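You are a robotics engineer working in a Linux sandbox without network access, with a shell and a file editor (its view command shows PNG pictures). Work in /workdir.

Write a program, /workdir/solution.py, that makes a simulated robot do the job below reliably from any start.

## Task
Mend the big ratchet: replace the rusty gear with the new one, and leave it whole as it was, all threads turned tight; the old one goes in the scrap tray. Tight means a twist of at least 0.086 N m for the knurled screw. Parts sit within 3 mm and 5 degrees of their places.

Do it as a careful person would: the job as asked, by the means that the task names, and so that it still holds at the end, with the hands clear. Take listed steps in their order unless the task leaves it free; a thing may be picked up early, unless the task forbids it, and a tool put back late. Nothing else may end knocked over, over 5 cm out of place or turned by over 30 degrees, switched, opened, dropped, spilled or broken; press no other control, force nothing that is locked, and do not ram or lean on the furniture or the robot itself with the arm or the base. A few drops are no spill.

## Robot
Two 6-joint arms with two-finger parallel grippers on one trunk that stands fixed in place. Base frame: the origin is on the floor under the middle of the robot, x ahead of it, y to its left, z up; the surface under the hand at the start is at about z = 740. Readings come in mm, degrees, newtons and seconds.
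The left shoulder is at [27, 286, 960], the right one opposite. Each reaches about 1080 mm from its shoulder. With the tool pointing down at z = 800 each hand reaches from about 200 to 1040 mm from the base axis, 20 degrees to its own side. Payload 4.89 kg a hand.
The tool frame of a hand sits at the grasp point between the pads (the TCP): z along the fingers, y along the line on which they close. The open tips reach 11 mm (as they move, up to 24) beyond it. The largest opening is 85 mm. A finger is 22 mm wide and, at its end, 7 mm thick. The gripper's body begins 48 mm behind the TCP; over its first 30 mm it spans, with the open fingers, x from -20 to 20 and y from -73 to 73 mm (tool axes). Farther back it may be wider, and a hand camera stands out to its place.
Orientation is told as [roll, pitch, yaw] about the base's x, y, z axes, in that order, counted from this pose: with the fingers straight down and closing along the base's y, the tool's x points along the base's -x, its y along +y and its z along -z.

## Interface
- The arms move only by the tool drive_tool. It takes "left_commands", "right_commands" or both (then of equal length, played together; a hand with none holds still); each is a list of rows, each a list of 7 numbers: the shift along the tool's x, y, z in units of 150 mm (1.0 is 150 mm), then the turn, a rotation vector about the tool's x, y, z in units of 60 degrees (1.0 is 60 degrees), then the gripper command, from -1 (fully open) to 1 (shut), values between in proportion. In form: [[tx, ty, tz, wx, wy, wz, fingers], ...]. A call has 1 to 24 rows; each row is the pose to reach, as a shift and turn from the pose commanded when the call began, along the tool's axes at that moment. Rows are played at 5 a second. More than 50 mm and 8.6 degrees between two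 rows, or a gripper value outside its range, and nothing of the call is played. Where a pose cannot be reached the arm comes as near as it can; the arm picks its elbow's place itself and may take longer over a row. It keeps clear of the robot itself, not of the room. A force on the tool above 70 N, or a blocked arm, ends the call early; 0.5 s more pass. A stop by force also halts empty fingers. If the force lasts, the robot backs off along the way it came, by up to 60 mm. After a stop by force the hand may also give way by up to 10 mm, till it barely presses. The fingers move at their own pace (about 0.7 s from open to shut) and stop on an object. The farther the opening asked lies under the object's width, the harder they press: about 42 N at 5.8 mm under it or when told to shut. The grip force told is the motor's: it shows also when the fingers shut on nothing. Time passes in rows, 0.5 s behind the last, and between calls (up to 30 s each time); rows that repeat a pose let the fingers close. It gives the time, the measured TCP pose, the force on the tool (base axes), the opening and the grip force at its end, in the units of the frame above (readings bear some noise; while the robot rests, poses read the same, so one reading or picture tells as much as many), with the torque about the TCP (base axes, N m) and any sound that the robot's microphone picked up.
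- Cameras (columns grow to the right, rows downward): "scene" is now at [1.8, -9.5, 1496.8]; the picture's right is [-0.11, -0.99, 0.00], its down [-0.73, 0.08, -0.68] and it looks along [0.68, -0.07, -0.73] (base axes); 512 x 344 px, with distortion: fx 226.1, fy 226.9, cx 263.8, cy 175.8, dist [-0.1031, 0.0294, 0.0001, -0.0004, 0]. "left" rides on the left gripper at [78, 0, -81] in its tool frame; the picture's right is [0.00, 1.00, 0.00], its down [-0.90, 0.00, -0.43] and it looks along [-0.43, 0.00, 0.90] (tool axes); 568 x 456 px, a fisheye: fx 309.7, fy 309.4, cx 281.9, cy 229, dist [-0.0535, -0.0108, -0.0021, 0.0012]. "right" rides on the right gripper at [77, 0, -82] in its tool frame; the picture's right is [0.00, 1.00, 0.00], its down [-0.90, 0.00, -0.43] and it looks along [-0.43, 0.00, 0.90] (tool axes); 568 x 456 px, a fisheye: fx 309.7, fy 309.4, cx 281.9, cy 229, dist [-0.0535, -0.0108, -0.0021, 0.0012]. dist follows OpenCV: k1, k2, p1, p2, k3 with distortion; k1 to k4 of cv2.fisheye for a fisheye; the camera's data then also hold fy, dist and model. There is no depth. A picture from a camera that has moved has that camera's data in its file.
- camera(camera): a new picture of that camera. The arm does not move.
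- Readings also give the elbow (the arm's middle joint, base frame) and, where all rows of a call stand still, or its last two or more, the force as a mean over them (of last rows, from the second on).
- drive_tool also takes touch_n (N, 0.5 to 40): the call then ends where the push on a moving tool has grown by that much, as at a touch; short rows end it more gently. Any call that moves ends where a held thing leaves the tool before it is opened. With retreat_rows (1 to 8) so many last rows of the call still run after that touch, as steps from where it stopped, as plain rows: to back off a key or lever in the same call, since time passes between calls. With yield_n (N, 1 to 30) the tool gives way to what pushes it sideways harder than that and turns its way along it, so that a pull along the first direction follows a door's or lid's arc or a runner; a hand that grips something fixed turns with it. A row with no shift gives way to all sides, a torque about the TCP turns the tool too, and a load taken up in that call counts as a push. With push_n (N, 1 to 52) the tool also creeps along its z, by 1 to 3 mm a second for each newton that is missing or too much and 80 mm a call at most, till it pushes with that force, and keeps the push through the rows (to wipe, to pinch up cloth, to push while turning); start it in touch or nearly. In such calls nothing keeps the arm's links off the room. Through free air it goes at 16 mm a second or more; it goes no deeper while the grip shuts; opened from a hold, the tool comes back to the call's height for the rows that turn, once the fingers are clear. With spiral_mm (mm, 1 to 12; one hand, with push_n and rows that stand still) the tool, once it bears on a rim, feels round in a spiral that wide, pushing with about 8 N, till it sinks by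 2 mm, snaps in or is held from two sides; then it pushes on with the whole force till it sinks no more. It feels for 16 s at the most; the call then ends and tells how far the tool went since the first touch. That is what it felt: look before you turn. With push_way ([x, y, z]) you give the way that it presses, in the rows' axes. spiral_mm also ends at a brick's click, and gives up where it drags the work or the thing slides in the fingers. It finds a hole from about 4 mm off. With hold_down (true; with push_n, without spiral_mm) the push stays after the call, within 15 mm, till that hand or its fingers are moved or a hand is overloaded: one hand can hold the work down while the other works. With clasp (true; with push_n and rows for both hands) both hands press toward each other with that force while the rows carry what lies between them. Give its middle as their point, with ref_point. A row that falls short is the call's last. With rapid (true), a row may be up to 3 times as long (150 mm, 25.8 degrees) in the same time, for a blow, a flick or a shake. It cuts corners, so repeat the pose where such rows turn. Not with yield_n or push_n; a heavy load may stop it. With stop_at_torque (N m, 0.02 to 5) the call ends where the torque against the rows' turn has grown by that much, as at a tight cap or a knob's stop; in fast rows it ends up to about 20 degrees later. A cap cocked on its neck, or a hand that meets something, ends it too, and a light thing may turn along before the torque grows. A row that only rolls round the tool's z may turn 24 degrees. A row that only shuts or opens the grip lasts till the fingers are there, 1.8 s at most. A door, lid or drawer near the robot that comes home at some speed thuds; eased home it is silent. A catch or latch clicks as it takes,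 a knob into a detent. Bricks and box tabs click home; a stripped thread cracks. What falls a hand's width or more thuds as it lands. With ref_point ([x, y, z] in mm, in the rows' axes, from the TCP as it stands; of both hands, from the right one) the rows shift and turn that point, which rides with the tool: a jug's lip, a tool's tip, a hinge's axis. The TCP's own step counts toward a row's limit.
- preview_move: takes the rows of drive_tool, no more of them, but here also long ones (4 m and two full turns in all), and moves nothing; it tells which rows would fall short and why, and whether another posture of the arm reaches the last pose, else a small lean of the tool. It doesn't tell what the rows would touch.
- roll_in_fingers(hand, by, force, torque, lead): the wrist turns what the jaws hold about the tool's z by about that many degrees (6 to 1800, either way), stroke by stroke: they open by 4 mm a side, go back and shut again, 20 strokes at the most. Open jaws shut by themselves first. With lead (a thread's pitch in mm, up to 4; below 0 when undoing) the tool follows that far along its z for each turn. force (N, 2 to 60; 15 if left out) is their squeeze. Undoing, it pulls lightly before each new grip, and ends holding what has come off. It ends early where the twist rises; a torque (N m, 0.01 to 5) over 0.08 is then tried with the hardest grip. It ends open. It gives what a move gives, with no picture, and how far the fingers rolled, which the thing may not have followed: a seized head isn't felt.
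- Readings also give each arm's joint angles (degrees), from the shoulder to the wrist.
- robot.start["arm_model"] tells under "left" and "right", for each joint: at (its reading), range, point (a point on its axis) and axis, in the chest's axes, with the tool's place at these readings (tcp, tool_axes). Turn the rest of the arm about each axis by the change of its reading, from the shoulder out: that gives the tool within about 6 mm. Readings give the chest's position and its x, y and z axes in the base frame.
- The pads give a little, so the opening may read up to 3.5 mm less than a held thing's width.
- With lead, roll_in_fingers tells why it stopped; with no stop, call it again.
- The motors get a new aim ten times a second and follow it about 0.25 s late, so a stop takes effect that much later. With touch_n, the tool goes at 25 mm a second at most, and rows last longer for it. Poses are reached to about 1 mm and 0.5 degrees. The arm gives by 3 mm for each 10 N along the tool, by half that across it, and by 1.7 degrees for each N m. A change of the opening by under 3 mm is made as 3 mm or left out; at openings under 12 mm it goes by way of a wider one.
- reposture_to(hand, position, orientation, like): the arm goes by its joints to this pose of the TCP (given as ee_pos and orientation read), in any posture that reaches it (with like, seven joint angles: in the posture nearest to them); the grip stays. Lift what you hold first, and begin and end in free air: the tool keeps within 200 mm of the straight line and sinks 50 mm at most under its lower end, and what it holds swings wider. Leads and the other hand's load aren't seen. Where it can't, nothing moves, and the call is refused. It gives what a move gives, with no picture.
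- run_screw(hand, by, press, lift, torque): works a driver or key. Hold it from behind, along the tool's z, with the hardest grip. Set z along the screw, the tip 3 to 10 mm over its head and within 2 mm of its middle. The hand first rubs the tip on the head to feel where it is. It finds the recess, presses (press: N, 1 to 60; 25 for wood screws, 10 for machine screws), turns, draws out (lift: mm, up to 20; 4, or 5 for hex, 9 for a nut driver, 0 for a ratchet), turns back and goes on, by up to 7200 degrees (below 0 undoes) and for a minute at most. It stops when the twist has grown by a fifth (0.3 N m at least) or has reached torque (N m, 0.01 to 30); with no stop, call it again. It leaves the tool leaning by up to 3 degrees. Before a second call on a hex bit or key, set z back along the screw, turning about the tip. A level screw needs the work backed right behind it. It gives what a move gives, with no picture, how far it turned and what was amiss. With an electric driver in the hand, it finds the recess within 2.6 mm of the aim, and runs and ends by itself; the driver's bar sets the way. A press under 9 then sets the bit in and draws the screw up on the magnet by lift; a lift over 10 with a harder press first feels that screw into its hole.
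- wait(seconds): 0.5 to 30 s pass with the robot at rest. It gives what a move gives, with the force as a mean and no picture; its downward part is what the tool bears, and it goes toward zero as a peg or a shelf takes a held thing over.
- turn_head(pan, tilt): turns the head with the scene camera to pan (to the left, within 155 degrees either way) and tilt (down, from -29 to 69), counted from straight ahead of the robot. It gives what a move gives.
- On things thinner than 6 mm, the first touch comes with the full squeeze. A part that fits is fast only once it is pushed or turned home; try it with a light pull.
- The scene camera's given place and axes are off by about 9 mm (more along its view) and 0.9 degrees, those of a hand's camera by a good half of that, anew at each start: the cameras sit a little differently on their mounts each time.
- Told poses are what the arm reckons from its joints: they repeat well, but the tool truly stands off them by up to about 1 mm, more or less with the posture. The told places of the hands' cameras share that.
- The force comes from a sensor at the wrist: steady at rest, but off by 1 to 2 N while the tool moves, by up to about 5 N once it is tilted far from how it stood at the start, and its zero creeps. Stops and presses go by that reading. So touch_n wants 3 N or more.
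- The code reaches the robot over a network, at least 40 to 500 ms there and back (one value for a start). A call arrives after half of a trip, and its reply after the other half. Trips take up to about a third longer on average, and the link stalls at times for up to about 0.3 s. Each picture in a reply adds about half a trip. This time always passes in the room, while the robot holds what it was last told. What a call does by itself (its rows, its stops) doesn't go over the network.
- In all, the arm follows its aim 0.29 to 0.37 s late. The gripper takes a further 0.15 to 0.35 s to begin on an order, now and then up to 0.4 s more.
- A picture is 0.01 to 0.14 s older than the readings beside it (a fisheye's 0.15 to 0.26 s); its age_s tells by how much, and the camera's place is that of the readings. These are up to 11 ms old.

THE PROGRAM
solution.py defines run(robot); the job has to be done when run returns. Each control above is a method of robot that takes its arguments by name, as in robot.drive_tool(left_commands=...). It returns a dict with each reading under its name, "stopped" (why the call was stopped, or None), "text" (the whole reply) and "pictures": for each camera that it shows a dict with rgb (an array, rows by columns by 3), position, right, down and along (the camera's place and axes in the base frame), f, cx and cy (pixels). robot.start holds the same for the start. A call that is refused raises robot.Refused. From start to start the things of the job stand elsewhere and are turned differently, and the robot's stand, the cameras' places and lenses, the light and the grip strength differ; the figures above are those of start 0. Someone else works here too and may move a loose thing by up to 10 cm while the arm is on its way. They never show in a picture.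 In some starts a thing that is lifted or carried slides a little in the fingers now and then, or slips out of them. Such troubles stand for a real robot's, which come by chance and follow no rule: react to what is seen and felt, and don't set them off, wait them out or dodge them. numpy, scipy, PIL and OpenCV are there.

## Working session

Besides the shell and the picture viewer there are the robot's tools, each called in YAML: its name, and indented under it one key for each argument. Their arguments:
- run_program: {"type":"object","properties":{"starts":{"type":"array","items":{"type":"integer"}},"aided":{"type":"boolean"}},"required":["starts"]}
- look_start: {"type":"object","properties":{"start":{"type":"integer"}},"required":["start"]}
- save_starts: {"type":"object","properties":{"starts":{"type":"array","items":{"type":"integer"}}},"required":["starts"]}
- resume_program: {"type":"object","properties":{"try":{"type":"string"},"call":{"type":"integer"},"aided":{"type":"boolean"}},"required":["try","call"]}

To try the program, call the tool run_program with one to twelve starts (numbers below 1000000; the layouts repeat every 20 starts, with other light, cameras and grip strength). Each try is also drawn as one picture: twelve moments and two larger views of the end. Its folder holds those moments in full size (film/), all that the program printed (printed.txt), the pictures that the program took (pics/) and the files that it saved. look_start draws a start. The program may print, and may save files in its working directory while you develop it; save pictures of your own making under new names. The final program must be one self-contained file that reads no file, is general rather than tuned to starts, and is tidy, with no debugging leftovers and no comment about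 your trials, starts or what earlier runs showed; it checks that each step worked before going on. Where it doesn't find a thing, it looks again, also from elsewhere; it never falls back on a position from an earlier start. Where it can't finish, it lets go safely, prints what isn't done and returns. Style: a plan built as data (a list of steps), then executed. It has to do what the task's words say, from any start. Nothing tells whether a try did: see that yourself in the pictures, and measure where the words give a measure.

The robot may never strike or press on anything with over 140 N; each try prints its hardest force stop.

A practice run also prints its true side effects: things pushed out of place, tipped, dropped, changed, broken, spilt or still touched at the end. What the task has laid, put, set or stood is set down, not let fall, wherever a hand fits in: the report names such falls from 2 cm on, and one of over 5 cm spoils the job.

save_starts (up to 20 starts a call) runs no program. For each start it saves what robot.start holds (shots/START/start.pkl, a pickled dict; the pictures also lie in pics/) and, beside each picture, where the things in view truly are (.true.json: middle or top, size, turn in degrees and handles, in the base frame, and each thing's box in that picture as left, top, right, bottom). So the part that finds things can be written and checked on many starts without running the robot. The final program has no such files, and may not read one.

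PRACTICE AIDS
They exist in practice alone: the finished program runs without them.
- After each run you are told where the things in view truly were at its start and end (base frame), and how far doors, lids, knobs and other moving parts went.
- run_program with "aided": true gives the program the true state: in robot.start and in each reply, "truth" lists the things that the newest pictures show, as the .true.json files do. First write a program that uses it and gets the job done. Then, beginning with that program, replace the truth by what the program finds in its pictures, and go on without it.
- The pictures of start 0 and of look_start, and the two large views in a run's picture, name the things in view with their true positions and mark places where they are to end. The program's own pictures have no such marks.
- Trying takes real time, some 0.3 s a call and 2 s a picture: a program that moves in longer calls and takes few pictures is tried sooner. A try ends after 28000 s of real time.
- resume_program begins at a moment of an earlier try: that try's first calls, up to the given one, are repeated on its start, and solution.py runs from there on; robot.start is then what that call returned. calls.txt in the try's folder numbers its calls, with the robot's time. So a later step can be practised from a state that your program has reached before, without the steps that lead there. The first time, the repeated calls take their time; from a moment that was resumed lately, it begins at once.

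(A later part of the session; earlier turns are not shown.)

run_program:
  starts: [100,101,102,103,107,108,109,111,113,115]
  aided: true

```text
start 100: the program ran to its end; ended at 980 s after 554 calls; force stops 0; side effects: none; picture: runs/053_start100/film.png
truly, at the start (base frame, mm): new gear middle [573.0, -103.0, 771.0], turned -9.0 degrees; ratchet cover middle [730.0, -127.0, 797.0], turned -90.0 degrees; knurled screw middle [730.0, -143.0, 796.0], turned -90.0 degrees; knurled screw middle [730.0, -180.0, 796.0], turned -90.0 degrees; rusty gear middle [730.0, -90.0, 794.0], turned -90.0 degrees; scrap top [678.0, 71.0, 744.0], turned -66.0 degrees; screw block middle [615.0, -340.0, 750.0], turned -90.0 degrees; scrap tray middle [678.0, 71.0, 756.0], turned -66.0 degrees; gear block middle [605.0, -220.0, 746.0], turned -90.0 degrees; leaflet middle [951.0, -106.0, 873.0], turned -102.0 degrees
truly, at the end (base frame, mm): new gear middle [730.0, -90.0, 795.0], turned 0.0 degrees; ratchet cover middle [730.0, -127.0, 797.0], turned -90.0 degrees; knurled screw middle [730.0, -143.0, 796.0], turned -175.0 degrees; knurled screw middle [730.0, -180.0, 796.0], turned -79.0 degrees; rusty gear middle [678.0, 73.0, 775.0], turned -90.0 degrees; scrap top [678.0, 71.0, 744.0], turned -66.0 degrees; screw block middle [615.0, -340.0, 750.0], turned -90.0 degrees; gear block middle [605.0, -220.0, 746.0], turned -90.0 degrees
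arming off 24
DROP of width 38.6 at [730.7 -90.5 860. ]
Trying to take off the cover: it slipped out of the fingers
arming on 30
DROP of width 38.6 at [ 730.9 -184.   860.2]
Trying to put on the cover: it slipped out of the fingers
The ratchet is mended, and the rusty gear is in the scrap tray.
calls 554

start 101: the program ran to its end; ended at 1230 s after 828 calls; force stops 0; side effects: none; picture: runs/053_start101/film.png
truly, at the start (base frame, mm): new gear middle [755.0, -177.0, 771.0], turned 87.0 degrees; ratchet cover middle [680.0, -77.0, 797.0], turned -90.0 degrees; knurled screw middle [680.0, -93.0, 796.0], turned -90.0 degrees; knurled screw middle [680.0, -130.0, 796.0], turned -90.0 degrees; rusty gear middle [680.0, -40.0, 794.0], turned -90.0 degrees; scrap top [654.0, 181.0, 744.0], turned -104.0 degrees; screw block middle [565.0, -290.0, 750.0], turned -90.0 degrees; gear block middle [555.0, -170.0, 746.0], turned -90.0 degrees; scrap tray middle [654.0, 181.0, 756.0], turned -104.0 degrees; leaflet middle [920.0, -123.0, 873.0], turned -96.0 degrees
truly, at the end (base frame, mm): new gear middle [680.0, -40.0, 795.0], turned 91.0 degrees; ratchet cover middle [680.0, -77.0, 797.0], turned -90.0 degrees; knurled screw middle [687.0, -90.0, 800.0], turned -3.0 degrees; knurled screw middle [577.0, -269.0, 761.0], turned 96.0 degrees; rusty gear middle [553.0, -184.0, 796.0], turned -128.0 degrees; scrap top [594.0, -234.0, 783.0], turned -94.0 degrees; gear block middle [542.0, -143.0, 746.0], turned -103.0 degrees; leaflet middle [958.0, -129.0, 873.0], turned -91.0 degrees
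arming off 119
DROP of width 38.6 at [ 679.8 -133.2  860.2]
Trying to take off the cover: it slipped out of the fingers
arming on 67
DROP of width 38.6 at [679.8 -62.9 859.5]
Trying to put on the cover: it slipped out of the fingers
Trying to gather the screws: something is in the way of the seat
Trying to gather the screws: the screw block is nowhere to be seen
Trying to start the inner screw: the screw block is nowhere to be seen
Trying to start the inner screw: the screw block is nowhere to be seen
Trying to start the inner screw: the screw block is nowhere to be seen
Trying to start the inner screw: the screw block is nowhere to be seen
Trying to start the inner screw: the screw block is nowhere to be seen
Trying to start the inner screw: the screw block is nowhere to be seen
Not done: start the inner screw; start the outer screw; tighten the outer screw; tighten the inner screw; square up the new gear; look the ratchet over
calls 828

start 102: the program ran to its end; ended at 1106 s after 611 calls; force stops 0; side effects: none; picture: runs/053_start102/film.png
truly, at the start (base frame, mm): new gear middle [518.0, -76.0, 771.0], turned -72.0 degrees; ratchet cover middle [730.0, -27.0, 797.0], turned -90.0 degrees; knurled screw middle [730.0, -43.0, 796.0], turned -90.0 degrees; knurled screw middle [730.0, -80.0, 796.0], turned -90.0 degrees; rusty gear middle [730.0, 10.0, 794.0], turned -90.0 degrees; scrap top [823.0, 172.0, 744.0], turned -110.0 degrees; screw block middle [615.0, -240.0, 750.0], turned -90.0 degrees; gear block middle [605.0, -120.0, 746.0], turned -90.0 degrees; scrap tray middle [823.0, 172.0, 756.0], turned -110.0 degrees; leaflet middle [947.0, -164.0, 873.0], turned -78.0 degrees
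truly, at the end (base frame, mm): new gear middle [730.0, 10.0, 794.0], turned -90.0 degrees; ratchet cover middle [730.0, -28.0, 797.0], turned -90.0 degrees; knurled screw middle [730.0, -43.0, 796.0], turned -160.0 degrees; knurled screw middle [730.0, -80.0, 796.0], turned -159.0 degrees; rusty gear middle [823.0, 173.0, 775.0], turned -90.0 degrees; scrap top [823.0, 172.0, 744.0], turned -110.0 degrees; screw block middle [615.0, -240.0, 750.0], turned -90.0 degrees; gear block middle [605.0, -119.0, 746.0], turned -90.0 degrees
arming off 103
DROP of width 38.6 at [729.3 -84.  859.8]
Trying to take off the cover: it slipped out of the fingers
arming on 92
DROP of width 38.6 at [729.    9.1 860. ]
Trying to put on the cover: it slipped out of the fingers
The ratchet is mended, and the rusty gear is in the scrap tray.
calls 611

start 103: the program ran to its end; ended at 1088 s after 629 calls; force stops 0; side effects: none; picture: runs/053_start103/film.png
truly, at the start (base frame, mm): new gear middle [614.0, -13.0, 771.0], turned 1.0 degrees; ratchet cover middle [730.0, -27.0, 797.0], turned -90.0 degrees; knurled screw middle [730.0, -43.0, 796.0], turned -90.0 degrees; knurled screw middle [730.0, -80.0, 796.0], turned -90.0 degrees; rusty gear middle [730.0, 10.0, 794.0], turned -90.0 degrees; scrap top [703.0, 225.0, 744.0], turned -98.0 degrees; screw block middle [615.0, -240.0, 750.0], turned -90.0 degrees; gear block middle [605.0, -120.0, 746.0], turned -90.0 degrees; scrap tray middle [703.0, 225.0, 756.0], turned -98.0 degrees; leaflet middle [948.0, -44.0, 873.0], turned -96.0 degrees
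truly, at the end (base frame, mm): new gear middle [730.0, 10.0, 795.0], turned 1.0 degrees; ratchet cover middle [730.0, -27.0, 797.0], turned -90.0 degrees; knurled screw middle [730.0, -43.0, 796.0], turned -6.0 degrees; knurled screw middle [730.0, -80.0, 796.0], turned -64.0 degrees; rusty gear middle [703.0, 227.0, 775.0], turned -90.0 degrees; scrap top [703.0, 225.0, 744.0], turned -98.0 degrees; screw block middle [614.0, -240.0, 750.0], turned -89.0 degrees; scrap tray middle [703.0, 225.0, 756.0], turned -98.0 degrees; gear block middle [605.0, -120.0, 746.0], turned -90.0 degrees
arming off 99
DROP of width 38.6 at [728.8 -83.7 860.4]
Trying to take off the cover: it slipped out of the fingers
arming on 66
DROP of width 38.6 at [730.2 -37.  859.8]
Trying to put on the cover: it slipped out of the fingers
The ratchet is mended, and the rusty gear is in the scrap tray.
calls 629

start 107: the program ran to its end; ended at 785 s after 487 calls; force stops 0; side effects: none; picture: runs/053_start107/film.png
truly, at the start (base frame, mm): new gear middle [516.0, 37.0, 771.0], turned -81.0 degrees; ratchet cover middle [630.0, 23.0, 797.0], turned -90.0 degrees; knurled screw middle [630.0, 7.0, 796.0], turned -90.0 degrees; knurled screw middle [630.0, -30.0, 796.0], turned -90.0 degrees; rusty gear middle [630.0, 60.0, 794.0], turned -90.0 degrees; scrap top [576.0, 247.0, 744.0], turned -65.0 degrees; screw block middle [515.0, -190.0, 750.0], turned -90.0 degrees; scrap tray middle [576.0, 247.0, 756.0], turned -65.0 degrees; gear block middle [505.0, -70.0, 746.0], turned -90.0 degrees; leaflet middle [808.0, 13.0, 873.0], turned -93.0 degrees
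truly, at the end (base frame, mm): new gear middle [630.0, 60.0, 795.0], turned -90.0 degrees; ratchet cover middle [630.0, 23.0, 797.0], turned -90.0 degrees; knurled screw middle [630.0, 7.0, 796.0], turned -163.0 degrees; knurled screw middle [630.0, -30.0, 796.0], turned -169.0 degrees; rusty gear middle [577.0, 247.0, 775.0], turned -90.0 degrees; scrap top [576.0, 247.0, 744.0], turned -65.0 degrees; scrap tray middle [576.0, 247.0, 756.0], turned -65.0 degrees; screw block middle [515.0, -190.0, 750.0], turned -90.0 degrees; gear block middle [505.0, -70.0, 746.0], turned -90.0 degrees
arming off 17
DROP of width 38.6 at [629.7  60.2 839.5]
Trying to take off the cover: it slipped out of the fingers
arming on 117
DROP of width 38.6 at [629.   60.3 859.9]
Trying to put on the cover: it slipped out of the fingers
The ratchet is mended, and the rusty gear is in the scrap tray.
calls 487

start 108: the program ran to its end; ended at 964 s after 593 calls; force stops 0; side effects: none; picture: runs/053_start108/film.png
truly, at the start (base frame, mm): new gear middle [571.0, -31.0, 771.0], turned -36.0 degrees; ratchet cover middle [730.0, -27.0, 797.0], turned -90.0 degrees; knurled screw middle [730.0, -43.0, 796.0], turned -90.0 degrees; knurled screw middle [730.0, -80.0, 796.0], turned -90.0 degrees; rusty gear middle [730.0, 10.0, 794.0], turned -90.0 degrees; scrap top [711.0, 227.0, 744.0], turned -72.0 degrees; scrap tray middle [711.0, 227.0, 756.0], turned -72.0 degrees; screw block middle [615.0, -240.0, 750.0], turned -90.0 degrees; gear block middle [605.0, -120.0, 746.0], turned -90.0 degrees
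truly, at the end (base frame, mm): new gear middle [730.0, 10.0, 794.0], turned 0.0 degrees; ratchet cover middle [730.0, -27.0, 797.0], turned -90.0 degrees; knurled screw middle [730.0, -43.0, 796.0], turned -169.0 degrees; knurled screw middle [730.0, -80.0, 796.0], turned -12.0 degrees; rusty gear middle [712.0, 227.0, 775.0], turned -90.0 degrees; scrap top [711.0, 227.0, 744.0], turned -72.0 degrees; screw block middle [616.0, -240.0, 750.0], turned -90.0 degrees; scrap tray middle [711.0, 227.0, 756.0], turned -72.0 degrees; gear block middle [605.0, -120.0, 746.0], turned -90.0 degrees
arming off 19
DROP of width 38.6 at [730.7   9.2 840.3]
Trying to take off the cover: it slipped out of the fingers
arming on 32
DROP of width 38.6 at [729.2 -84.5 860.3]
Trying to put on the cover: it slipped out of the fingers
The ratchet is mended, and the rusty gear is in the scrap tray.
calls 593

start 109: the program ran to its end; ended at 1734 s after 1000 calls; force stops 0; side effects: none; picture: runs/053_start109/film.png
truly, at the start (base frame, mm): new gear middle [565.0, 16.0, 771.0], turned 13.0 degrees; ratchet cover middle [730.0, -27.0, 797.0], turned -90.0 degrees; knurled screw middle [730.0, -43.0, 796.0], turned -90.0 degrees; knurled screw middle [730.0, -80.0, 796.0], turned -90.0 degrees; rusty gear middle [730.0, 10.0, 794.0], turned -90.0 degrees; scrap top [713.0, 243.0, 744.0], turned -123.0 degrees; screw block middle [615.0, -240.0, 750.0], turned -90.0 degrees; gear block middle [605.0, -120.0, 746.0], turned -90.0 degrees; scrap tray middle [713.0, 243.0, 756.0], turned -123.0 degrees; leaflet middle [950.0, -42.0, 873.0], turned -83.0 degrees
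truly, at the end (base frame, mm): new gear middle [730.0, 10.0, 795.0], turned 0.0 degrees; ratchet cover middle [730.0, -27.0, 797.0], turned -90.0 degrees; knurled screw middle [730.0, -43.0, 796.0], turned 60.0 degrees; knurled screw middle [730.0, -80.0, 796.0], turned -144.0 degrees; rusty gear middle [715.0, 245.0, 775.0], turned -90.0 degrees; scrap top [713.0, 243.0, 744.0], turned -123.0 degrees; screw block middle [616.0, -240.0, 750.0], turned -90.0 degrees; scrap tray middle [713.0, 243.0, 756.0], turned -123.0 degrees; gear block middle [605.0, -120.0, 746.0], turned -90.0 degrees
arming off 72
DROP of width 38.6 at [729.5 -60.7 860.3]
Trying to take off the cover: it slipped out of the fingers
Trying to gather the screws: it slipped out of the fingers
Trying to fit the new gear: it slipped out of the fingers
arming on 121
DROP of width 38.6 at [730.1  10.6 860. ]
Trying to put on the cover: it slipped out of the fingers
The ratchet is mended, and the rusty gear is in the scrap tray.
calls 1000

start 111: the program ran to its end; ended at 844 s after 516 calls; force stops 0; side effects: none; picture: runs/053_start111/film.png
truly, at the start (base frame, mm): new gear middle [470.0, -58.0, 771.0], turned -131.0 degrees; ratchet cover middle [730.0, 23.0, 797.0], turned -90.0 degrees; knurled screw middle [730.0, 7.0, 796.0], turned -90.0 degrees; knurled screw middle [730.0, -30.0, 796.0], turned -90.0 degrees; rusty gear middle [730.0, 60.0, 794.0], turned -90.0 degrees; scrap top [735.0, 244.0, 744.0], turned -99.0 degrees; scrap tray middle [735.0, 244.0, 756.0], turned -99.0 degrees; screw block middle [615.0, -190.0, 750.0], turned -90.0 degrees; gear block middle [605.0, -70.0, 746.0], turned -90.0 degrees
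truly, at the end (base frame, mm): new gear middle [730.0, 60.0, 795.0], turned -90.0 degrees; ratchet cover middle [730.0, 23.0, 797.0], turned -89.0 degrees; knurled screw middle [730.0, 7.0, 796.0], turned -167.0 degrees; knurled screw middle [730.0, -30.0, 796.0], turned -98.0 degrees; rusty gear middle [735.0, 244.0, 775.0], turned -90.0 degrees; scrap top [735.0, 244.0, 744.0], turned -99.0 degrees; screw block middle [617.0, -190.0, 750.0], turned -91.0 degrees; scrap tray middle [735.0, 244.0, 756.0], turned -99.0 degrees; gear block middle [605.0, -70.0, 746.0], turned -90.0 degrees
arming off 23
DROP of width 38.6 at [729.7  59.8 859.4]
Trying to take off the cover: it slipped out of the fingers
arming on 59
DROP of width 38.6 at [730.1  12.5 859.9]
Trying to put on the cover: it slipped out of the fingers
The ratchet is mended, and the rusty gear is in the scrap tray.
calls 516

start 113: the program ran to its end; ended at 1262 s after 691 calls; force stops 0; side effects: none; picture: runs/053_start113/film.png
truly, at the start (base frame, mm): new gear middle [607.0, 2.0, 771.0], turned 83.0 degrees; ratchet cover middle [730.0, -27.0, 797.0], turned -90.0 degrees; knurled screw middle [730.0, -43.0, 796.0], turned -90.0 degrees; knurled screw middle [730.0, -80.0, 796.0], turned -90.0 degrees; rusty gear middle [730.0, 10.0, 794.0], turned -90.0 degrees; scrap top [734.0, 216.0, 744.0], turned -95.0 degrees; screw block middle [615.0, -240.0, 750.0], turned -90.0 degrees; gear block middle [605.0, -120.0, 746.0], turned -90.0 degrees; scrap tray middle [734.0, 216.0, 756.0], turned -95.0 degrees
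truly, at the end (base frame, mm): new gear middle [730.0, 10.0, 794.0], turned 89.0 degrees; ratchet cover middle [730.0, -28.0, 797.0], turned -90.0 degrees; knurled screw middle [730.0, -43.0, 796.0], turned -126.0 degrees; knurled screw middle [730.0, -80.0, 796.0], turned 151.0 degrees; rusty gear middle [734.0, 216.0, 775.0], turned -90.0 degrees; scrap top [734.0, 216.0, 744.0], turned -95.0 degrees; screw block middle [621.0, -231.0, 750.0], turned -90.0 degrees; scrap tray middle [734.0, 216.0, 756.0], turned -95.0 degrees; gear block middle [605.0, -120.0, 746.0], turned -90.0 degrees
arming off 18
DROP of width 38.6 at [730.7   9.5 839.9]
Trying to take off the cover: it slipped out of the fingers
arming on 80
DROP of width 38.6 at [730.  -14.1 859.9]
Trying to put on the cover: it slipped out of the fingers
The ratchet is mended, and the rusty gear is in the scrap tray.
calls 691

start 115: the program ran to its end; ended at 1527 s after 846 calls; force stops 0; side effects: none; picture: runs/053_start115/film.png
truly, at the start (base frame, mm): new gear middle [665.0, -174.0, 779.0], turned -74.0 degrees; ratchet cover middle [780.0, -77.0, 797.0], turned -90.0 degrees; knurled screw middle [780.0, -93.0, 796.0], turned -90.0 degrees; knurled screw middle [780.0, -130.0, 796.0], turned -90.0 degrees; rusty gear middle [780.0, -40.0, 794.0], turned -90.0 degrees; scrap top [636.0, 10.0, 744.0], turned 91.0 degrees; scrap tray middle [636.0, 10.0, 756.0], turned 91.0 degrees; screw block middle [665.0, -290.0, 750.0], turned -90.0 degrees; gear block middle [665.0, -174.0, 746.0], turned -74.0 degrees
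truly, at the end (base frame, mm): new gear middle [780.0, -40.0, 795.0], turned -90.0 degrees; ratchet cover middle [780.0, -77.0, 797.0], turned -90.0 degrees; knurled screw middle [780.0, -93.0, 796.0], turned 30.0 degrees; knurled screw middle [780.0, -130.0, 796.0], turned 32.0 degrees; rusty gear middle [636.0, 11.0, 775.0], turned -90.0 degrees; scrap top [636.0, 10.0, 744.0], turned 91.0 degrees; screw block middle [666.0, -289.0, 750.0], turned -90.0 degrees; gear block middle [665.0, -174.0, 746.0], turned -74.0 degrees
arming off 53
DROP of width 38.6 at [780.5 -86.4 860.8]
Trying to take off the cover: it slipped out of the fingers
arming on 69
DROP of width 38.6 at [780.4 -62.9 860.3]
Trying to put on the cover: it slipped out of the fingers
The ratchet is mended, and the rusty gear is in the scrap tray.
calls 846
```

```bash
cd /workdir; ls; ls runs | tail -20; cat dev/build.sh; wc -l src/*.py; diff -r src src_H && echo same
```

```text
__pycache__
dev
pics
runs
shots
solution.py
src
src_A
src_B
src_C
src_D
src_E
src_F
src_G
src_H
start0
052_start130
052_start131
052_start132
052_start133
052_start134
052_start135
052_start136
052_start137
052_start138
052_start139
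053_start100
053_start101
053_start102
053_start103
053_start107
053_start108
053_start109
053_start111
053_start113
053_start115
#!/bin/bash
cd /workdir
cat src/p[0-9]_*.py > solution.py
if [ "$1" = dev ]; then cat dev/wrap.py >> solution.py; shift; for f in "$@"; do cat "$f" >> solution.py; done; fi
python3 -m py_compile solution.py && wc -l solution.py
   74 src/p1_head.py
  301 src/p2_view.py
  143 src/p3_find.py
  180 src/p4_arm.py
  122 src/p5_job.py
  166 src/p6_rescue.py
  354 src/p7_steps.py
 1340 total
same
```

```bash
cd /workdir; ls runs/053_start101; cat runs/053_start101/printed.txt | head -80; wc -l runs/053_start101/log.txt; cat dev/lg.py
```

```text
calls.txt
film
film.png
log.txt
pics
printed.txt
solution.py
v004.pkl
v007.pkl
v010.pkl
v013.pkl
v016.pkl
v019.pkl
v022.pkl
v025.pkl
v028.pkl
v032.pkl
v035.pkl
v037.pkl
v041.pkl
v134.pkl
v137.pkl
v141.pkl
v156.pkl
v159.pkl
v163.pkl
v166.pkl
v169.pkl
v172.pkl
v175.pkl
v178.pkl
v182.pkl
v185.pkl
v201.pkl
v204.pkl
v207.pkl
v222.pkl
v225.pkl
v229.pkl
v232.pkl
v235.pkl
v238.pkl
v241.pkl
v245.pkl
v248.pkl
v251.pkl
v254.pkl
v257.pkl
v261.pkl
v273.pkl
v277.pkl
v280.pkl
v283.pkl
v286.pkl
v290.pkl
v293.pkl
v296.pkl
v300.pkl
v312.pkl
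v315.pkl
v318.pkl
v322.pkl
v325.pkl
v329.pkl
v331.pkl
v334.pkl
v337.pkl
v340.pkl
v354.pkl
v357.pkl
v360.pkl
v363.pkl
v366.pkl
v369.pkl
v372.pkl
v375.pkl
v379.pkl
v382.pkl
v385.pkl
v388.pkl
v391.pkl
v394.pkl
v397.pkl
v401.pkl
v404.pkl
v407.pkl
v410.pkl
v414.pkl
v417.pkl
v420.pkl
v423.pkl
v426.pkl
v429.pkl
v432.pkl
v436.pkl
v439.pkl
v442.pkl
v445.pkl
v449.pkl
v452.pkl
v455.pkl
v459.pkl
v462.pkl
v465.pkl
v468.pkl
v471.pkl
v475.pkl
v478.pkl
v481.pkl
v485.pkl
v488.pkl
v491.pkl
v495.pkl
v498.pkl
v501.pkl
v505.pkl
v508.pkl
v550.pkl
v553.pkl
v556.pkl
v559.pkl
v562.pkl
v565.pkl
v568.pkl
v571.pkl
v574.pkl
v577.pkl
v580.pkl
v583.pkl
v586.pkl
v589.pkl
v592.pkl
v606.pkl
v609.pkl
v623.pkl
v626.pkl
v630.pkl
v633.pkl
v636.pkl
v639.pkl
v642.pkl
v645.pkl
v648.pkl
v651.pkl
v654.pkl
v657.pkl
v660.pkl
v663.pkl
v665.pkl
v668.pkl
v671.pkl
v674.pkl
v677.pkl
v680.pkl
v683.pkl
v686.pkl
v689.pkl
v692.pkl
v695.pkl
v698.pkl
v701.pkl
v704.pkl
v707.pkl
v710.pkl
v713.pkl
v716.pkl
v719.pkl
v722.pkl
v725.pkl
v728.pkl
v731.pkl
v733.pkl
v736.pkl
v739.pkl
v742.pkl
v745.pkl
v748.pkl
v751.pkl
v754.pkl
v757.pkl
v760.pkl
v763.pkl
v765.pkl
v768.pkl
v771.pkl
v774.pkl
v777.pkl
v780.pkl
v783.pkl
v786.pkl
v789.pkl
v792.pkl
v795.pkl
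v798.pkl
v801.pkl
v804.pkl
v807.pkl
v810.pkl
v813.pkl
v816.pkl
v819.pkl
v822.pkl
v825.pkl
v828.pkl
arming off 119
DROP of width 38.6 at [ 679.8 -133.2  860.2]
Trying to take off the cover: it slipped out of the fingers
arming on 67
DROP of width 38.6 at [679.8 -62.9 859.5]
Trying to put on the cover: it slipped out of the fingers
Trying to gather the screws: something is in the way of the seat
Trying to gather the screws: the screw block is nowhere to be seen
Trying to start the inner screw: the screw block is nowhere to be seen
Trying to start the inner screw: the screw block is nowhere to be seen
Trying to start the inner screw: the screw block is nowhere to be seen
Trying to start the inner screw: the screw block is nowhere to be seen
Trying to start the inner screw: the screw block is nowhere to be seen
Trying to start the inner screw: the screw block is nowhere to be seen
Not done: start the inner screw; start the outer screw; tighten the outer screw; tighten the inner screw; square up the new gear; look the ratchet over
calls 828
819 runs/053_start101/log.txt
import sys,re,glob
d=glob.glob('/workdir/runs/%s*'%sys.argv[1])[0]; a,b=int(sys.argv[2]),int(sys.argv[3]); n=0
pat=sys.argv[4] if len(sys.argv)>4 else None
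for l in open(d+'/log.txt'):
    m=re.match(r'(\d+) ',l)
    if m: n=int(m.group(1))
    if a<=n<=b and (re.search(pat,l) if pat else not re.search(r'fit find_(cover|block)|>rise r|>rise l',l) and not (re.search(r'>(peer|survey|set_grip|inspect_part|inspect_cover) [rl] \d',l) and '] [' not in l and '  [' not in l and 'take>' not in l)):
        l=l.rstrip().replace(', ',',').replace("'",'').replace('the force on the tool changed by as much as was asked; the comm','TOUCH').replace('ght hand): ','').replace('t hand): ','')
        l=re.sub(r'\d? ?\((ri|lef)\w* ?force on the tool changed[a-z ;]*','TOUCH ',l); l=re.sub(r'TOUCH[a-z ]*','TOUCH ',l)
        l=re.sub(r'^(\d+) \S+ (\w+>)*(\w+>\w+)',r'\1 \3',l); l=re.sub(r' T-?[\d.]+ op',' op',l); l=re.sub(r'(\d)\.\d(?=[,\]].* op)',lambda m:m.group(0),l)
        l=re.sub(r'o\[([^,]*),([^,]*),([^\]]*)\]',lambda m:'o%.0f,%.0f,%.0f'%tuple(map(float,m.groups())),l)
        l=re.sub(r'F\[([^,]*),([^,]*),([^\]]*)\]',lambda m:'F%.0f,%.0f,%.0f'%tuple(map(float,m.groups())),l)
        if ' camera ' in l: l=re.sub(r' F\S+ op\S+','',l)
        if 'fit_part' in l: l=re.sub(r'\[(ratchet cover|rusty gear|new gear)[^\]]*\]','',l) if 'screw:' in l else re.sub(r'\[(ratchet cover|screw)[^\]]*\]','',l)
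        print(l[:220])
```

View /workdir/runs/053_start101/film.png

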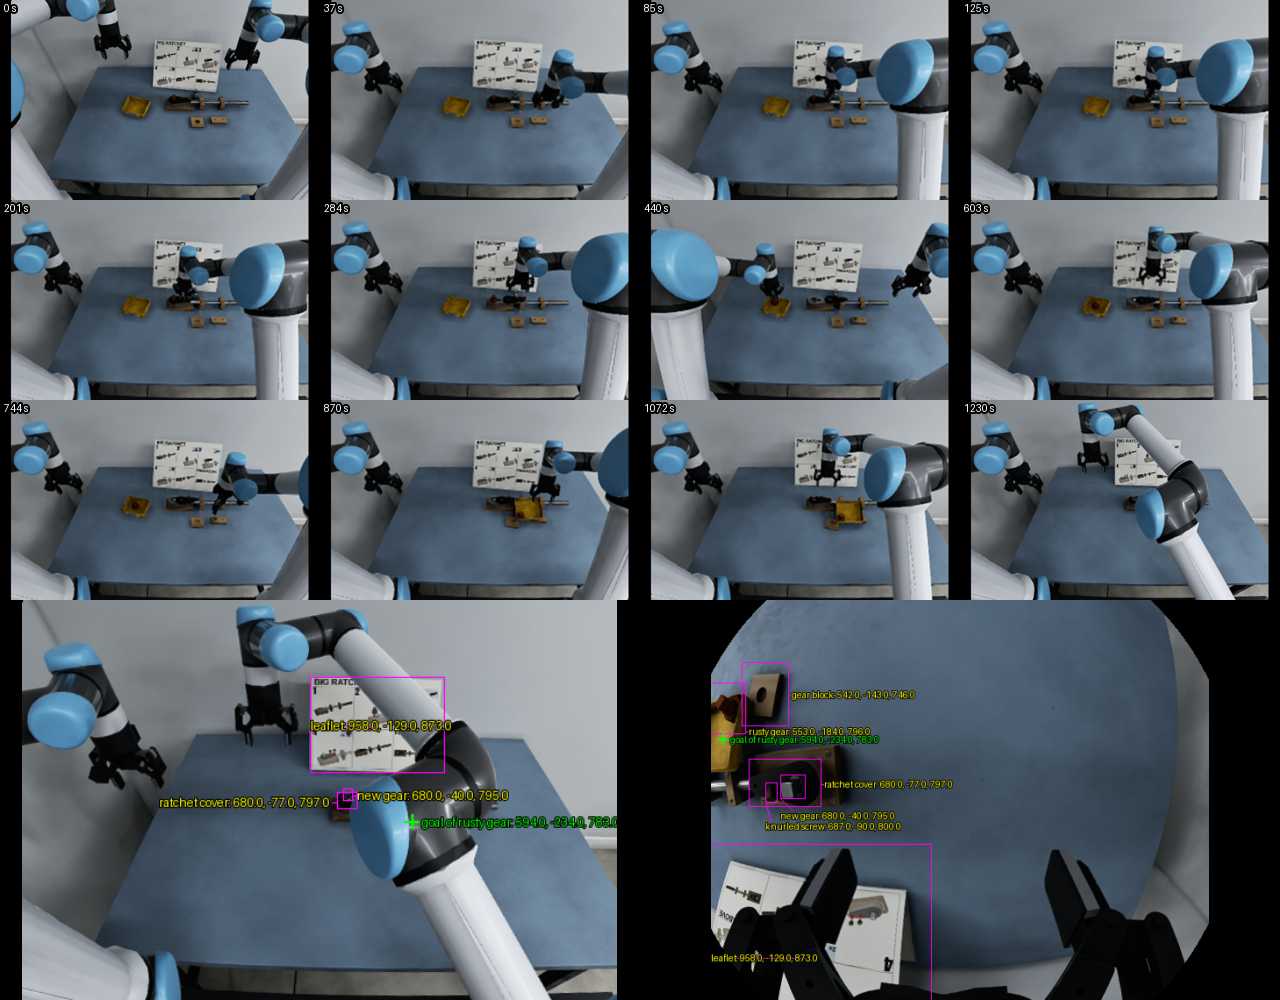

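```bash
cd /workdir; cat src/p1_head.py src/p2_view.py
```

```text
"""Mend the big ratchet: exchange its rusty gear for the new one and close it again.

Lengths are in mm and angles in degrees, in the robot's base frame. The job is the
list PLAN at the end of this file; every step looks, acts and checks its own result.
"""
import contextlib
from collections import namedtuple

import cv2
import numpy as np
from scipy import ndimage, optimize
from scipy.spatial.transform import Rotation

# The parts' dimensions. Heights of fixed things count from the table.
TABLE = 740.0
BODY_TOP = TABLE + 50.0
GEAR_SEAT = TABLE + 23.0
THREADS = {"inner": 53.0, "outer": 90.0}     # from the gear's axis toward the handle
POST = 165.0                                 # from there to the post that holds the handle
PLATE, BOSS_WIDTH = 5.0, 38.6                # the cover's thickness, and the width of its collar
HEAD, HEAD_WIDTH = 14.0, 16.7                # a knurled screw
PITCH, THREAD_DEPTH = 1.0, 5.5
GEAR_HEIGHT, SQUARE = 63.0, 19.0
BLOCK_TOP, BLOCK_HOLE = TABLE + 20.0, 22.0   # the screw block; its holes lie this far from its middle
GEAR_BLOCK_LIFT = 8.0                        # a gear in the gear block stands this much higher
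TRAY_FLOOR, TRAY_RIM = TABLE + 4.0, TABLE + 32.0

UP = np.array([0.0, 0.0, 1.0])
FINGERS_DOWN = np.diag([-1.0, 1.0, -1.0])

# Where a thing is: z is the height of a gear's square's top, of a screw's top, or of a flat thing's underside.
# A flat thing's tilt is a complex number: how far it dips along its own x, and along its own y.
Pose = namedtuple("Pose", "xy yaw z score tilt", defaults=(0.0, 1.0, 0.0))
# How a fallen part lies: its thickest place, the bearing toward its top end, and its lean from upright.
Lie = namedtuple("Lie", Pose._fields)
# A round part: its cylinders (from, to, radius) counted from its thickest place, its material, its greatest lean.
Part = namedtuple("Part", "name shape material steepest")


class Trouble(Exception):
    """A step could not be done."""


def heading(yaw):
    return np.array([np.cos(np.radians(yaw)), np.sin(np.radians(yaw))])


def bearing(vector):
    return float(np.degrees(np.arctan2(vector[1], vector[0])))


def wrap(angle, period=360.0):
    return (angle + period / 2) % period - period / 2


def point(xy, z):
    return np.array([xy[0], xy[1], z], float)


def distance(a, b):
    return float(np.linalg.norm(np.subtract(a[:2], b[:2])))


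def ramp(value, low, high):
    return np.clip((value - low) / (high - low), 0.0, 1.0)


def attitude(yaw=0.0, pitch=0.0, roll=0.0):
    return Rotation.from_euler("xyz", [roll, pitch, yaw], degrees=True).as_matrix() @ FINGERS_DOWN


def tip_reach(opening):
    """How far the finger tips stand beyond the TCP at this opening."""
    return float(np.interp(opening, [0, 17, 30, 45, 60, 85], [23.4, 23.6, 23.0, 21.1, 18.3, 10.4]))


# ---------------------------------------------------------------------------- pictures

def blur(image, pixels):
    return cv2.GaussianBlur(image.astype(np.float32), (0, 0), pixels)


class View:
    """A hand camera's picture, with the geometry to relate its pixels to the room."""

    def __init__(self, picture, mount, tcp, axes, opening):
        self.rgb = picture["rgb"]
        left, _, right = np.linalg.svd(np.array([picture[k] for k in ("right", "down", "along")], float).T)
        self.told_axes, self.told_place = left @ right, np.array(picture["position"], float)
        self.focal = np.array([picture["f"], picture["fy"]], float)
        self.centre = np.array([picture["cx"], picture["cy"]], float)
        self.lens = np.array(picture["dist"], float)
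        self.tcp, self.tool_axes, self.opening = tcp, axes, opening
        self.set_mount(mount)
        self.smooth = blur(self.rgb, 0.7)
        self.clear = self._clear_of_hand()
        blueness = self.smooth[..., 2] - self.smooth[..., 0]
        self.table_colour = np.median(self.smooth[blueness >= np.percentile(blueness[self.clear], 65)], axis=0)

    def set_mount(self, mount):
        """Correct the told camera pose by a shift and a turn along the camera's own axes."""
        self.place = self.told_place + self.told_axes @ mount[:3]
        self.axes = self.told_axes @ Rotation.from_rotvec(mount[3:], degrees=True).as_matrix()
        return self

    def project(self, points):
        q = (np.asarray(points, float) - self.place) @ self.axes
        radius = np.maximum(np.hypot(q[..., 0], q[..., 1]), 1e-9)
        angle = np.minimum(np.arctan2(radius, q[..., 2]), 1.45)
        bent = angle * np.polyval([*self.lens[::-1], 1.0], angle ** 2)
        return q[..., :2] * (bent / radius)[..., None] * self.focal + self.centre

    def on_level(self, pixel, z):
        """The point at height z that shows at this pixel."""
        m = (np.asarray(pixel, float) - self.centre) / self.focal
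        angle = bent = max(np.linalg.norm(m), 1e-9)
        for _ in range(15):
            angle = bent / np.polyval([*self.lens[::-1], 1.0], angle ** 2)
        ray = self.axes @ np.append(m * np.sin(angle) / bent, np.cos(angle))
        return (self.place + ray * (z - self.place[2]) / ray[2])[:2]

    def _clear_of_hand(self):
        rows, cols = np.indices(self.rgb.shape[:2])
        off_axis = np.hypot((cols - self.centre[0]) / self.focal[0], (rows - self.centre[1]) / self.focal[1])
        clear = (off_axis < 0.86).astype(np.uint8)
        half, tip = self.opening / 2, tip_reach(self.opening)
        boxes = [(13, half - 1.5, half + 15, -20, tip + 2), (21, half - 1.5, half + 32, -45, tip - 36),
                 (21, half + 10, 75, -70, tip - 45), (38, 0, 45, -110, -52)]
        for wide, y0, y1, z0, z1 in boxes:
            for side in (-1, 1):
                corners = np.array([(x, side * y, z) for x in (-wide, wide)
                                    for y in np.linspace(y0, y1, 3) for z in np.linspace(z0, z1, 3)])
                pixels = self.project(self.tcp + corners @ self.tool_axes.T)
                cv2.fillConvexPoly(clear, cv2.convexHull(pixels.round().astype(np.int32)), 0)
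        return clear.astype(bool)

    def sample(self, points, layers=None):
        """The colours (or other layers) at these points of the room, and whether each point is in clear view."""
        at = np.moveaxis(self.project(points).astype(np.float32), -1, 0)[::-1]
        values = [ndimage.map_coordinates(layer, at, order=1, mode="nearest")
                  for layer in layers or np.moveaxis(self.smooth, -1, 0)]
        return np.stack(values, -1), ndimage.map_coordinates(self.clear, at, order=0, mode="constant")

    def tones(self, colours):
        """Lightness, redness and yellowness, as log ratios to the table's colour."""
        q = np.log((colours + 4) / (self.table_colour + 4))
        return q.mean(-1), q[..., 0] - q[..., 1], q[..., 1] - q[..., 2]

    def likeness(self, material):
        """For each pixel, from 0 to 1, how much it looks like the material; 0.5 where the hand hides it."""
        light, red, yellow = self.tones(self.smooth)
        return np.where(self.clear, material(light, blur(red, 1.0), blur(yellow, 1.0)), 0.5)

    def edginess(self):
        """For each pixel, from 0 to 1, how sharply the colour changes there."""
        shade = np.sqrt(self.smooth / self.table_colour)
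        slope = np.sqrt((cv2.Sobel(shade, -1, 1, 0) ** 2 + cv2.Sobel(shade, -1, 0, 1) ** 2).mean(-1))
        return slope / (slope + 0.24) * self.clear


class Map:
    """A square piece of a picture, redrawn as a plan at one height and sorted by material."""

    def __init__(self, view, centre, z, half, step):
        line = np.arange(-half, half + step / 2, step)
        self.xy = np.stack(np.meshgrid(centre[0] + line, centre[1] + line, indexing="ij"), -1)
        self.points, self.step, self.view = np.dstack([self.xy, np.full(self.xy.shape[:2], z)]), step, view
        colours, self.seen = view.sample(self.points)
        self.light, red, yellow = view.tones(colours)
        self.tray = self.seen & (yellow > 1.0) & (red < 0.75)
        self.warm = self.seen & (red > 0.23) & (red < 0.7) & (yellow > 0.29) & (yellow < 1.3)     # wood or brass
        self.paper = self.seen & (self.light > 0.0) & (red + yellow > 0.14) & (red + yellow < 0.6)
        self.dark = self.seen & (self.light < -1.45) & (yellow < 0.5)
        self.table = self.seen & (red + yellow < 0.14) & (self.light > -1.3) & (self.light < 0.38)

    def like(self, material):
        return self.view.sample(self.points, [self.view.likeness(material)])[0][..., 0] * self.seen

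    def share(self, mask, inner, outer):
        """For each cell, the mask's mean over a ring round it."""
        cells = int(outer / self.step)
        apart = np.hypot(*np.mgrid[-cells:cells + 1, -cells:cells + 1]) * self.step
        ring = ((apart >= inner) & (apart < outer)).astype(np.float32)
        return cv2.filter2D(mask.astype(np.float32), -1, ring / ring.sum())

    def blobs(self, mask, least, most, clean=3.0):
        """The mask's patches with an area within bounds, largest first, each as its points."""
        kernel = cv2.getStructuringElement(cv2.MORPH_ELLIPSE, (int(clean / self.step) | 1,) * 2)
        labels, count = ndimage.label(cv2.morphologyEx(mask.astype(np.uint8), cv2.MORPH_OPEN, kernel))
        areas = np.bincount(labels.ravel()) * self.step ** 2
        return [self.xy[labels == k] for k in np.argsort(-areas) if k and least <= areas[k] <= most]


# An outline is an array of edge points in a thing's own frame: x, y, the edge's normal,
# its height, and its height where the camera sees the wall below it instead.

def circle(x, radius, z, foot=None, start=0.0, end=360.0):
    count = max(int(np.radians(end - start) * radius / 2.0), 12)
    angles = np.radians(start + (np.arange(count) + 0.5) * (end - start) / count)
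    return np.array([(x + radius * np.cos(a), radius * np.sin(a), np.cos(a), np.sin(a), z,
                      z if foot is None else foot) for a in angles])


def rectangle(length, width, z, spacing=2.0):
    xs, ys = (np.linspace(-1, 1, int(size / spacing)) * (size / 2 - 2) for size in (length, width))
    rows = []
    for side in (-1, 1):
        rows += [(x, side * width / 2, 0, side, z, z) for x in xs]
        rows += [(side * length / 2, y, side, 0, z, z) for y in ys]
    return np.array(rows)


def teardrop(z, foot):
    """The cover's outline: a big round end, a small one, and the straight edges between them."""
    big, small, span = 30.0, 14.0, THREADS["outer"]
    angle = np.degrees(np.arccos((big - small) / span))
    parts = [circle(0, big, z, foot, angle, 360 - angle), circle(span, small, z, foot, -angle, angle)]
    for normal in (heading(angle), heading(-angle)):
        ends = big * normal, np.array([span, 0]) + small * normal
        parts.append([(*xy, *normal, z, foot) for xy in np.linspace(*ends, 40)])
    return np.vstack(parts)


def edge_scores(view, outline, poses, width, dark):
    """How well the outline lies on edges of the picture for each pose (x, y, yaw, z), from 0 to 1."""
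    turn = np.exp(1j * np.radians(poses[:, 2:3]))
    places = (outline[:, 0] + 1j * outline[:, 1]) * turn + poses[:, :1] + 1j * poses[:, 1:2]
    normals = (outline[:, 2] + 1j * outline[:, 3]) * turn
    facing = ((complex(*view.place[:2]) - places) * normals.conj()).real > 0
    heights = np.where(facing, outline[:, 5], outline[:, 4]) + poses[:, 3:]
    (outer, seen), (inner, also) = (view.sample(np.stack([p.real, p.imag, heights], -1))
                                    for p in (places + width * normals, places - width * normals))
    step = (outer - inner) / view.table_colour
    if dark:
        strength = np.maximum(step.mean(-1), 0) * (inner.mean(-1) < 0.45 * view.table_colour.mean())
    else:
        strength = np.sqrt((step ** 2).mean(-1) + 4 * step.var(-1))
    return (strength / (strength + 0.2) * seen * also).mean(-1)


def fit_outline(views, outline, guess, reach, turn, rise=0.0, dark=False):
    """The pose, within these bounds of the guess, at which the outline fits the pictures best."""
    best = np.array([*guess.xy, guess.yaw, guess.z], float)
    lever = np.radians(np.hypot(outline[:, 0], outline[:, 1]).max())
    bounds, step = np.array([reach, reach, turn * lever, rise]), float(np.clip(reach / 5, 0.6, 2.0))
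    while step > 0.05:
        steps = step * np.array([1.0, 1.0, 1.0, 1.5])
        grid = np.meshgrid(*(np.arange(-n, n + 1) for n in np.round(bounds / steps)))
        poses = best + np.stack(grid, -1).reshape(-1, 4) * steps / (1, 1, lever, 1)
        points = outline[::max(len(outline) // 38, 1)] if len(poses) > 2000 else outline
        scores = np.concatenate([np.mean([edge_scores(view, points, poses[k:k + 2000], max(step, 0.7), dark)
                                          for view in views], axis=0) for k in range(0, len(poses), 2000)])
        best, bounds, step = poses[scores.argmax()], steps * (bounds > 0), step / 2
    return Pose(best[:2], float(best[2]), float(best[3]), float(scores.max()))


def fit_in_space(views, outline, guess, reach, turn, rise, levels, dark=False):
    """Fit the height too; if it comes out near one of the levels at which the thing can rest, take that."""
    fit = fit_outline(views, outline, guess, reach, turn, rise, dark)
    for level in levels:
        if abs(level - fit.z) < 3.5:
            return fit_outline(views, outline, fit._replace(z=level), 2.4, 2.0, dark=dark)
    return fit


def rims(shape, poses):
    """For each pose (place and axis) and each cylinder of the shape, points round the cylinder's two ends."""
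    across = np.cross(poses[:, 3:], (0.6, 0.48, 0.64))
    across /= np.linalg.norm(across, axis=1, keepdims=True)
    frames = np.stack([across, np.cross(poses[:, 3:], across), poses[:, 3:]], axis=1)
    own = [[(*1.02 * radius * heading(angle), end) for end in ends for angle in range(0, 360, 30)]
           for *ends, radius in shape]
    return poses[:, None, None, :3] + np.einsum("cpk,nkj->ncpj", own, frames)


def silhouette_scorer(view, material, centre, half):
    """A function that tells how well the part, in poses near this centre, stands out in the picture."""
    size, scale = 130, 65 * np.linalg.norm(centre - view.place) / (half * view.focal[0])
    corner = size / 2 - scale * view.project(centre)
    like, edges = (cv2.warpAffine(blur(layer, 0.4 / scale), np.column_stack([scale * np.eye(2), corner]), (size, size))
                   for layer in (view.likeness(material), view.edginess()))
    wide, narrow = (cv2.getStructuringElement(cv2.MORPH_ELLIPSE, (n, n)) for n in (7, 3))

    def score(cylinders):
        inside = np.zeros((size, size), np.uint8)
        for pixels in cylinders:
            cv2.fillConvexPoly(inside, cv2.convexHull(pixels), 1, shift=4)
        around, border = cv2.dilate(inside, wide) - inside, inside - cv2.erode(inside, narrow)
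        return cv2.mean(like, inside)[0] - cv2.mean(like, around)[0] + 1.2 * cv2.mean(edges, border)[0]

    return lambda points: [score(c) for c in (16 * (scale * view.project(points) + corner)).astype(np.int32)]


def girth(part):
    return 2 * max(radius for _, _, radius in part.shape)


def anneal(marks_of, guesses, bounds, strides):
    """The best pose (six figures) and its mark: the best guesses are bettered by ever smaller random steps."""
    chance = np.random.default_rng(0)
    trials = guesses[:, None] + chance.uniform(-1, 1, (len(guesses), 60, 6)) * bounds
    for spread, count in zip(np.geomspace(1.0, 0.05, 17), np.geomspace(40, 2, 17).astype(int)):
        marks = marks_of(trials.reshape(-1, 6)).reshape(len(trials), -1)
        best = trials[np.arange(len(trials)), marks.argmax(1)][np.argsort(-marks.max(1))[:count]]
        steps = chance.normal(size=(count, 600 // count, 6)) * chance.uniform(0.3, 1.2, (count, 600 // count, 1))
        steps[:, 0] = 0
        trials = best[:, None] + spread * steps * strides
    return best[0], marks.max()


def tipped(places, heights, tilt):
    """Places (as complex numbers) and heights in a thing's own frame, once it leans by this tilt."""
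    way, (cos, sin) = np.exp(1j * np.angle(tilt)), heading(np.abs(tilt))
    downhill = (places * way.conj()).real
    return places + way * (downhill * (cos - 1) + heights * sin), heights * cos - downhill * sin


def fit_tilted(views, outline, material, guess, reach):
    """The pose of a flat thing that may lean any way."""
    own, heights = np.tile(outline[::5, 0] + 1j * outline[::5, 1], 2), outline[::5, 4:].T.ravel()
    middle = point(guess.xy + own.real.mean() * heading(guess.yaw), guess.z)
    scorers = [silhouette_scorer(view, material, middle, 0.6 * np.ptp(own.real) + reach + 10) for view in views]

    def marks_of(poses):
        x, y, yaw, z, lengthwise, sideways = poses.T[..., None, None]
        places, rises = tipped(own, heights, lengthwise + 1j * sideways)
        places = places * np.exp(1j * np.radians(yaw)) + x + 1j * y
        return np.mean([scorer(np.stack([places.real, places.imag, rises + z], -1)) for scorer in scorers], axis=0)

    guesses = np.tile([*guess.xy, guess.yaw, guess.z, guess.tilt.real, guess.tilt.imag], (48, 1))
    pose, score = anneal(marks_of, guesses, (reach, reach, reach, 35, 22, 22), (4, 4, 4, 7, 7, 9))
    return Pose(pose[:2], wrap(pose[2]), pose[3], score, complex(*pose[4:]))


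def fit_part(views, part, xy):
    """How the round part lies near xy."""
    length, reach, centre = part.shape[-1][1] - part.shape[0][0], girth(part) / 2 + 2, point(xy, TABLE + 42)
    scorers = [silhouette_scorer(view, part.material, centre, 0.8 * length + reach + 8) for view in views]

    def marks_of(poses):
        poses[:, 3:] /= np.linalg.norm(poses[:, 3:], axis=1, keepdims=True)
        points = rims(part.shape, poses)
        sunk, too_steep = np.maximum(TABLE - points[..., 2].min((1, 2)), 0), poses[:, 5] < heading(part.steepest)[0]
        return np.mean([scorer(points) for scorer in scorers], axis=0) - 0.02 * sunk - too_steep

    guesses = np.hstack([np.tile(centre, (48, 1)), np.random.default_rng(1).normal(size=(48, 3))])
    pose, score = anneal(marks_of, guesses, (reach, reach, 36, 0, 0, 0), np.repeat([length / 12, 0.25], 3))
    return Lie(pose[:2], bearing(pose[3:]), pose[2], score, np.degrees(np.arccos(pose[5])))


def hole_centre(view, xy, z, radius):
    """The middle of the dark hole near xy, or None if there is no hole of about this radius."""
    for _ in range(4):
        plan = Map(view, xy, z, radius + 3.5, 0.2)
        apart = np.linalg.norm(plan.xy - xy, axis=-1)
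        shade = np.exp(plan.light)
        around = np.median(shade[(apart > radius + 1.5) & (apart < radius + 3.5)])
        weight = np.clip((0.85 - shade / around) / 0.3, 0, 1) * (apart < radius + 1.5)
        size = np.sqrt(weight.sum() / np.pi) * plan.step
        if size < 0.4 * radius:
            return None
        xy = np.tensordot(weight, plan.xy, 2) / weight.sum()
    return xy if 0.7 * radius < size < 1.3 * radius and plan.seen[apart < radius].all() else None


def fit_mount(sights, marks, unknowns=()):
    """The camera's mount that best explains the sights: pictures, with the pixels that show marks(*unknowns)."""
    def misfit(x):
        return np.concatenate([((view.set_mount(x[:6]).project(marks(*x[6:])) - pixels) / 0.3).ravel()
                               for view, pixels in sights] + [x[:3] / 5.0, x[3:6] / 0.5])

    fit = optimize.least_squares(misfit, [*np.zeros(6), *unknowns])
    if np.abs(fit.fun).max() > 8:
        raise Trouble("the camera's sights do not agree")
    return fit.x[:6]
```

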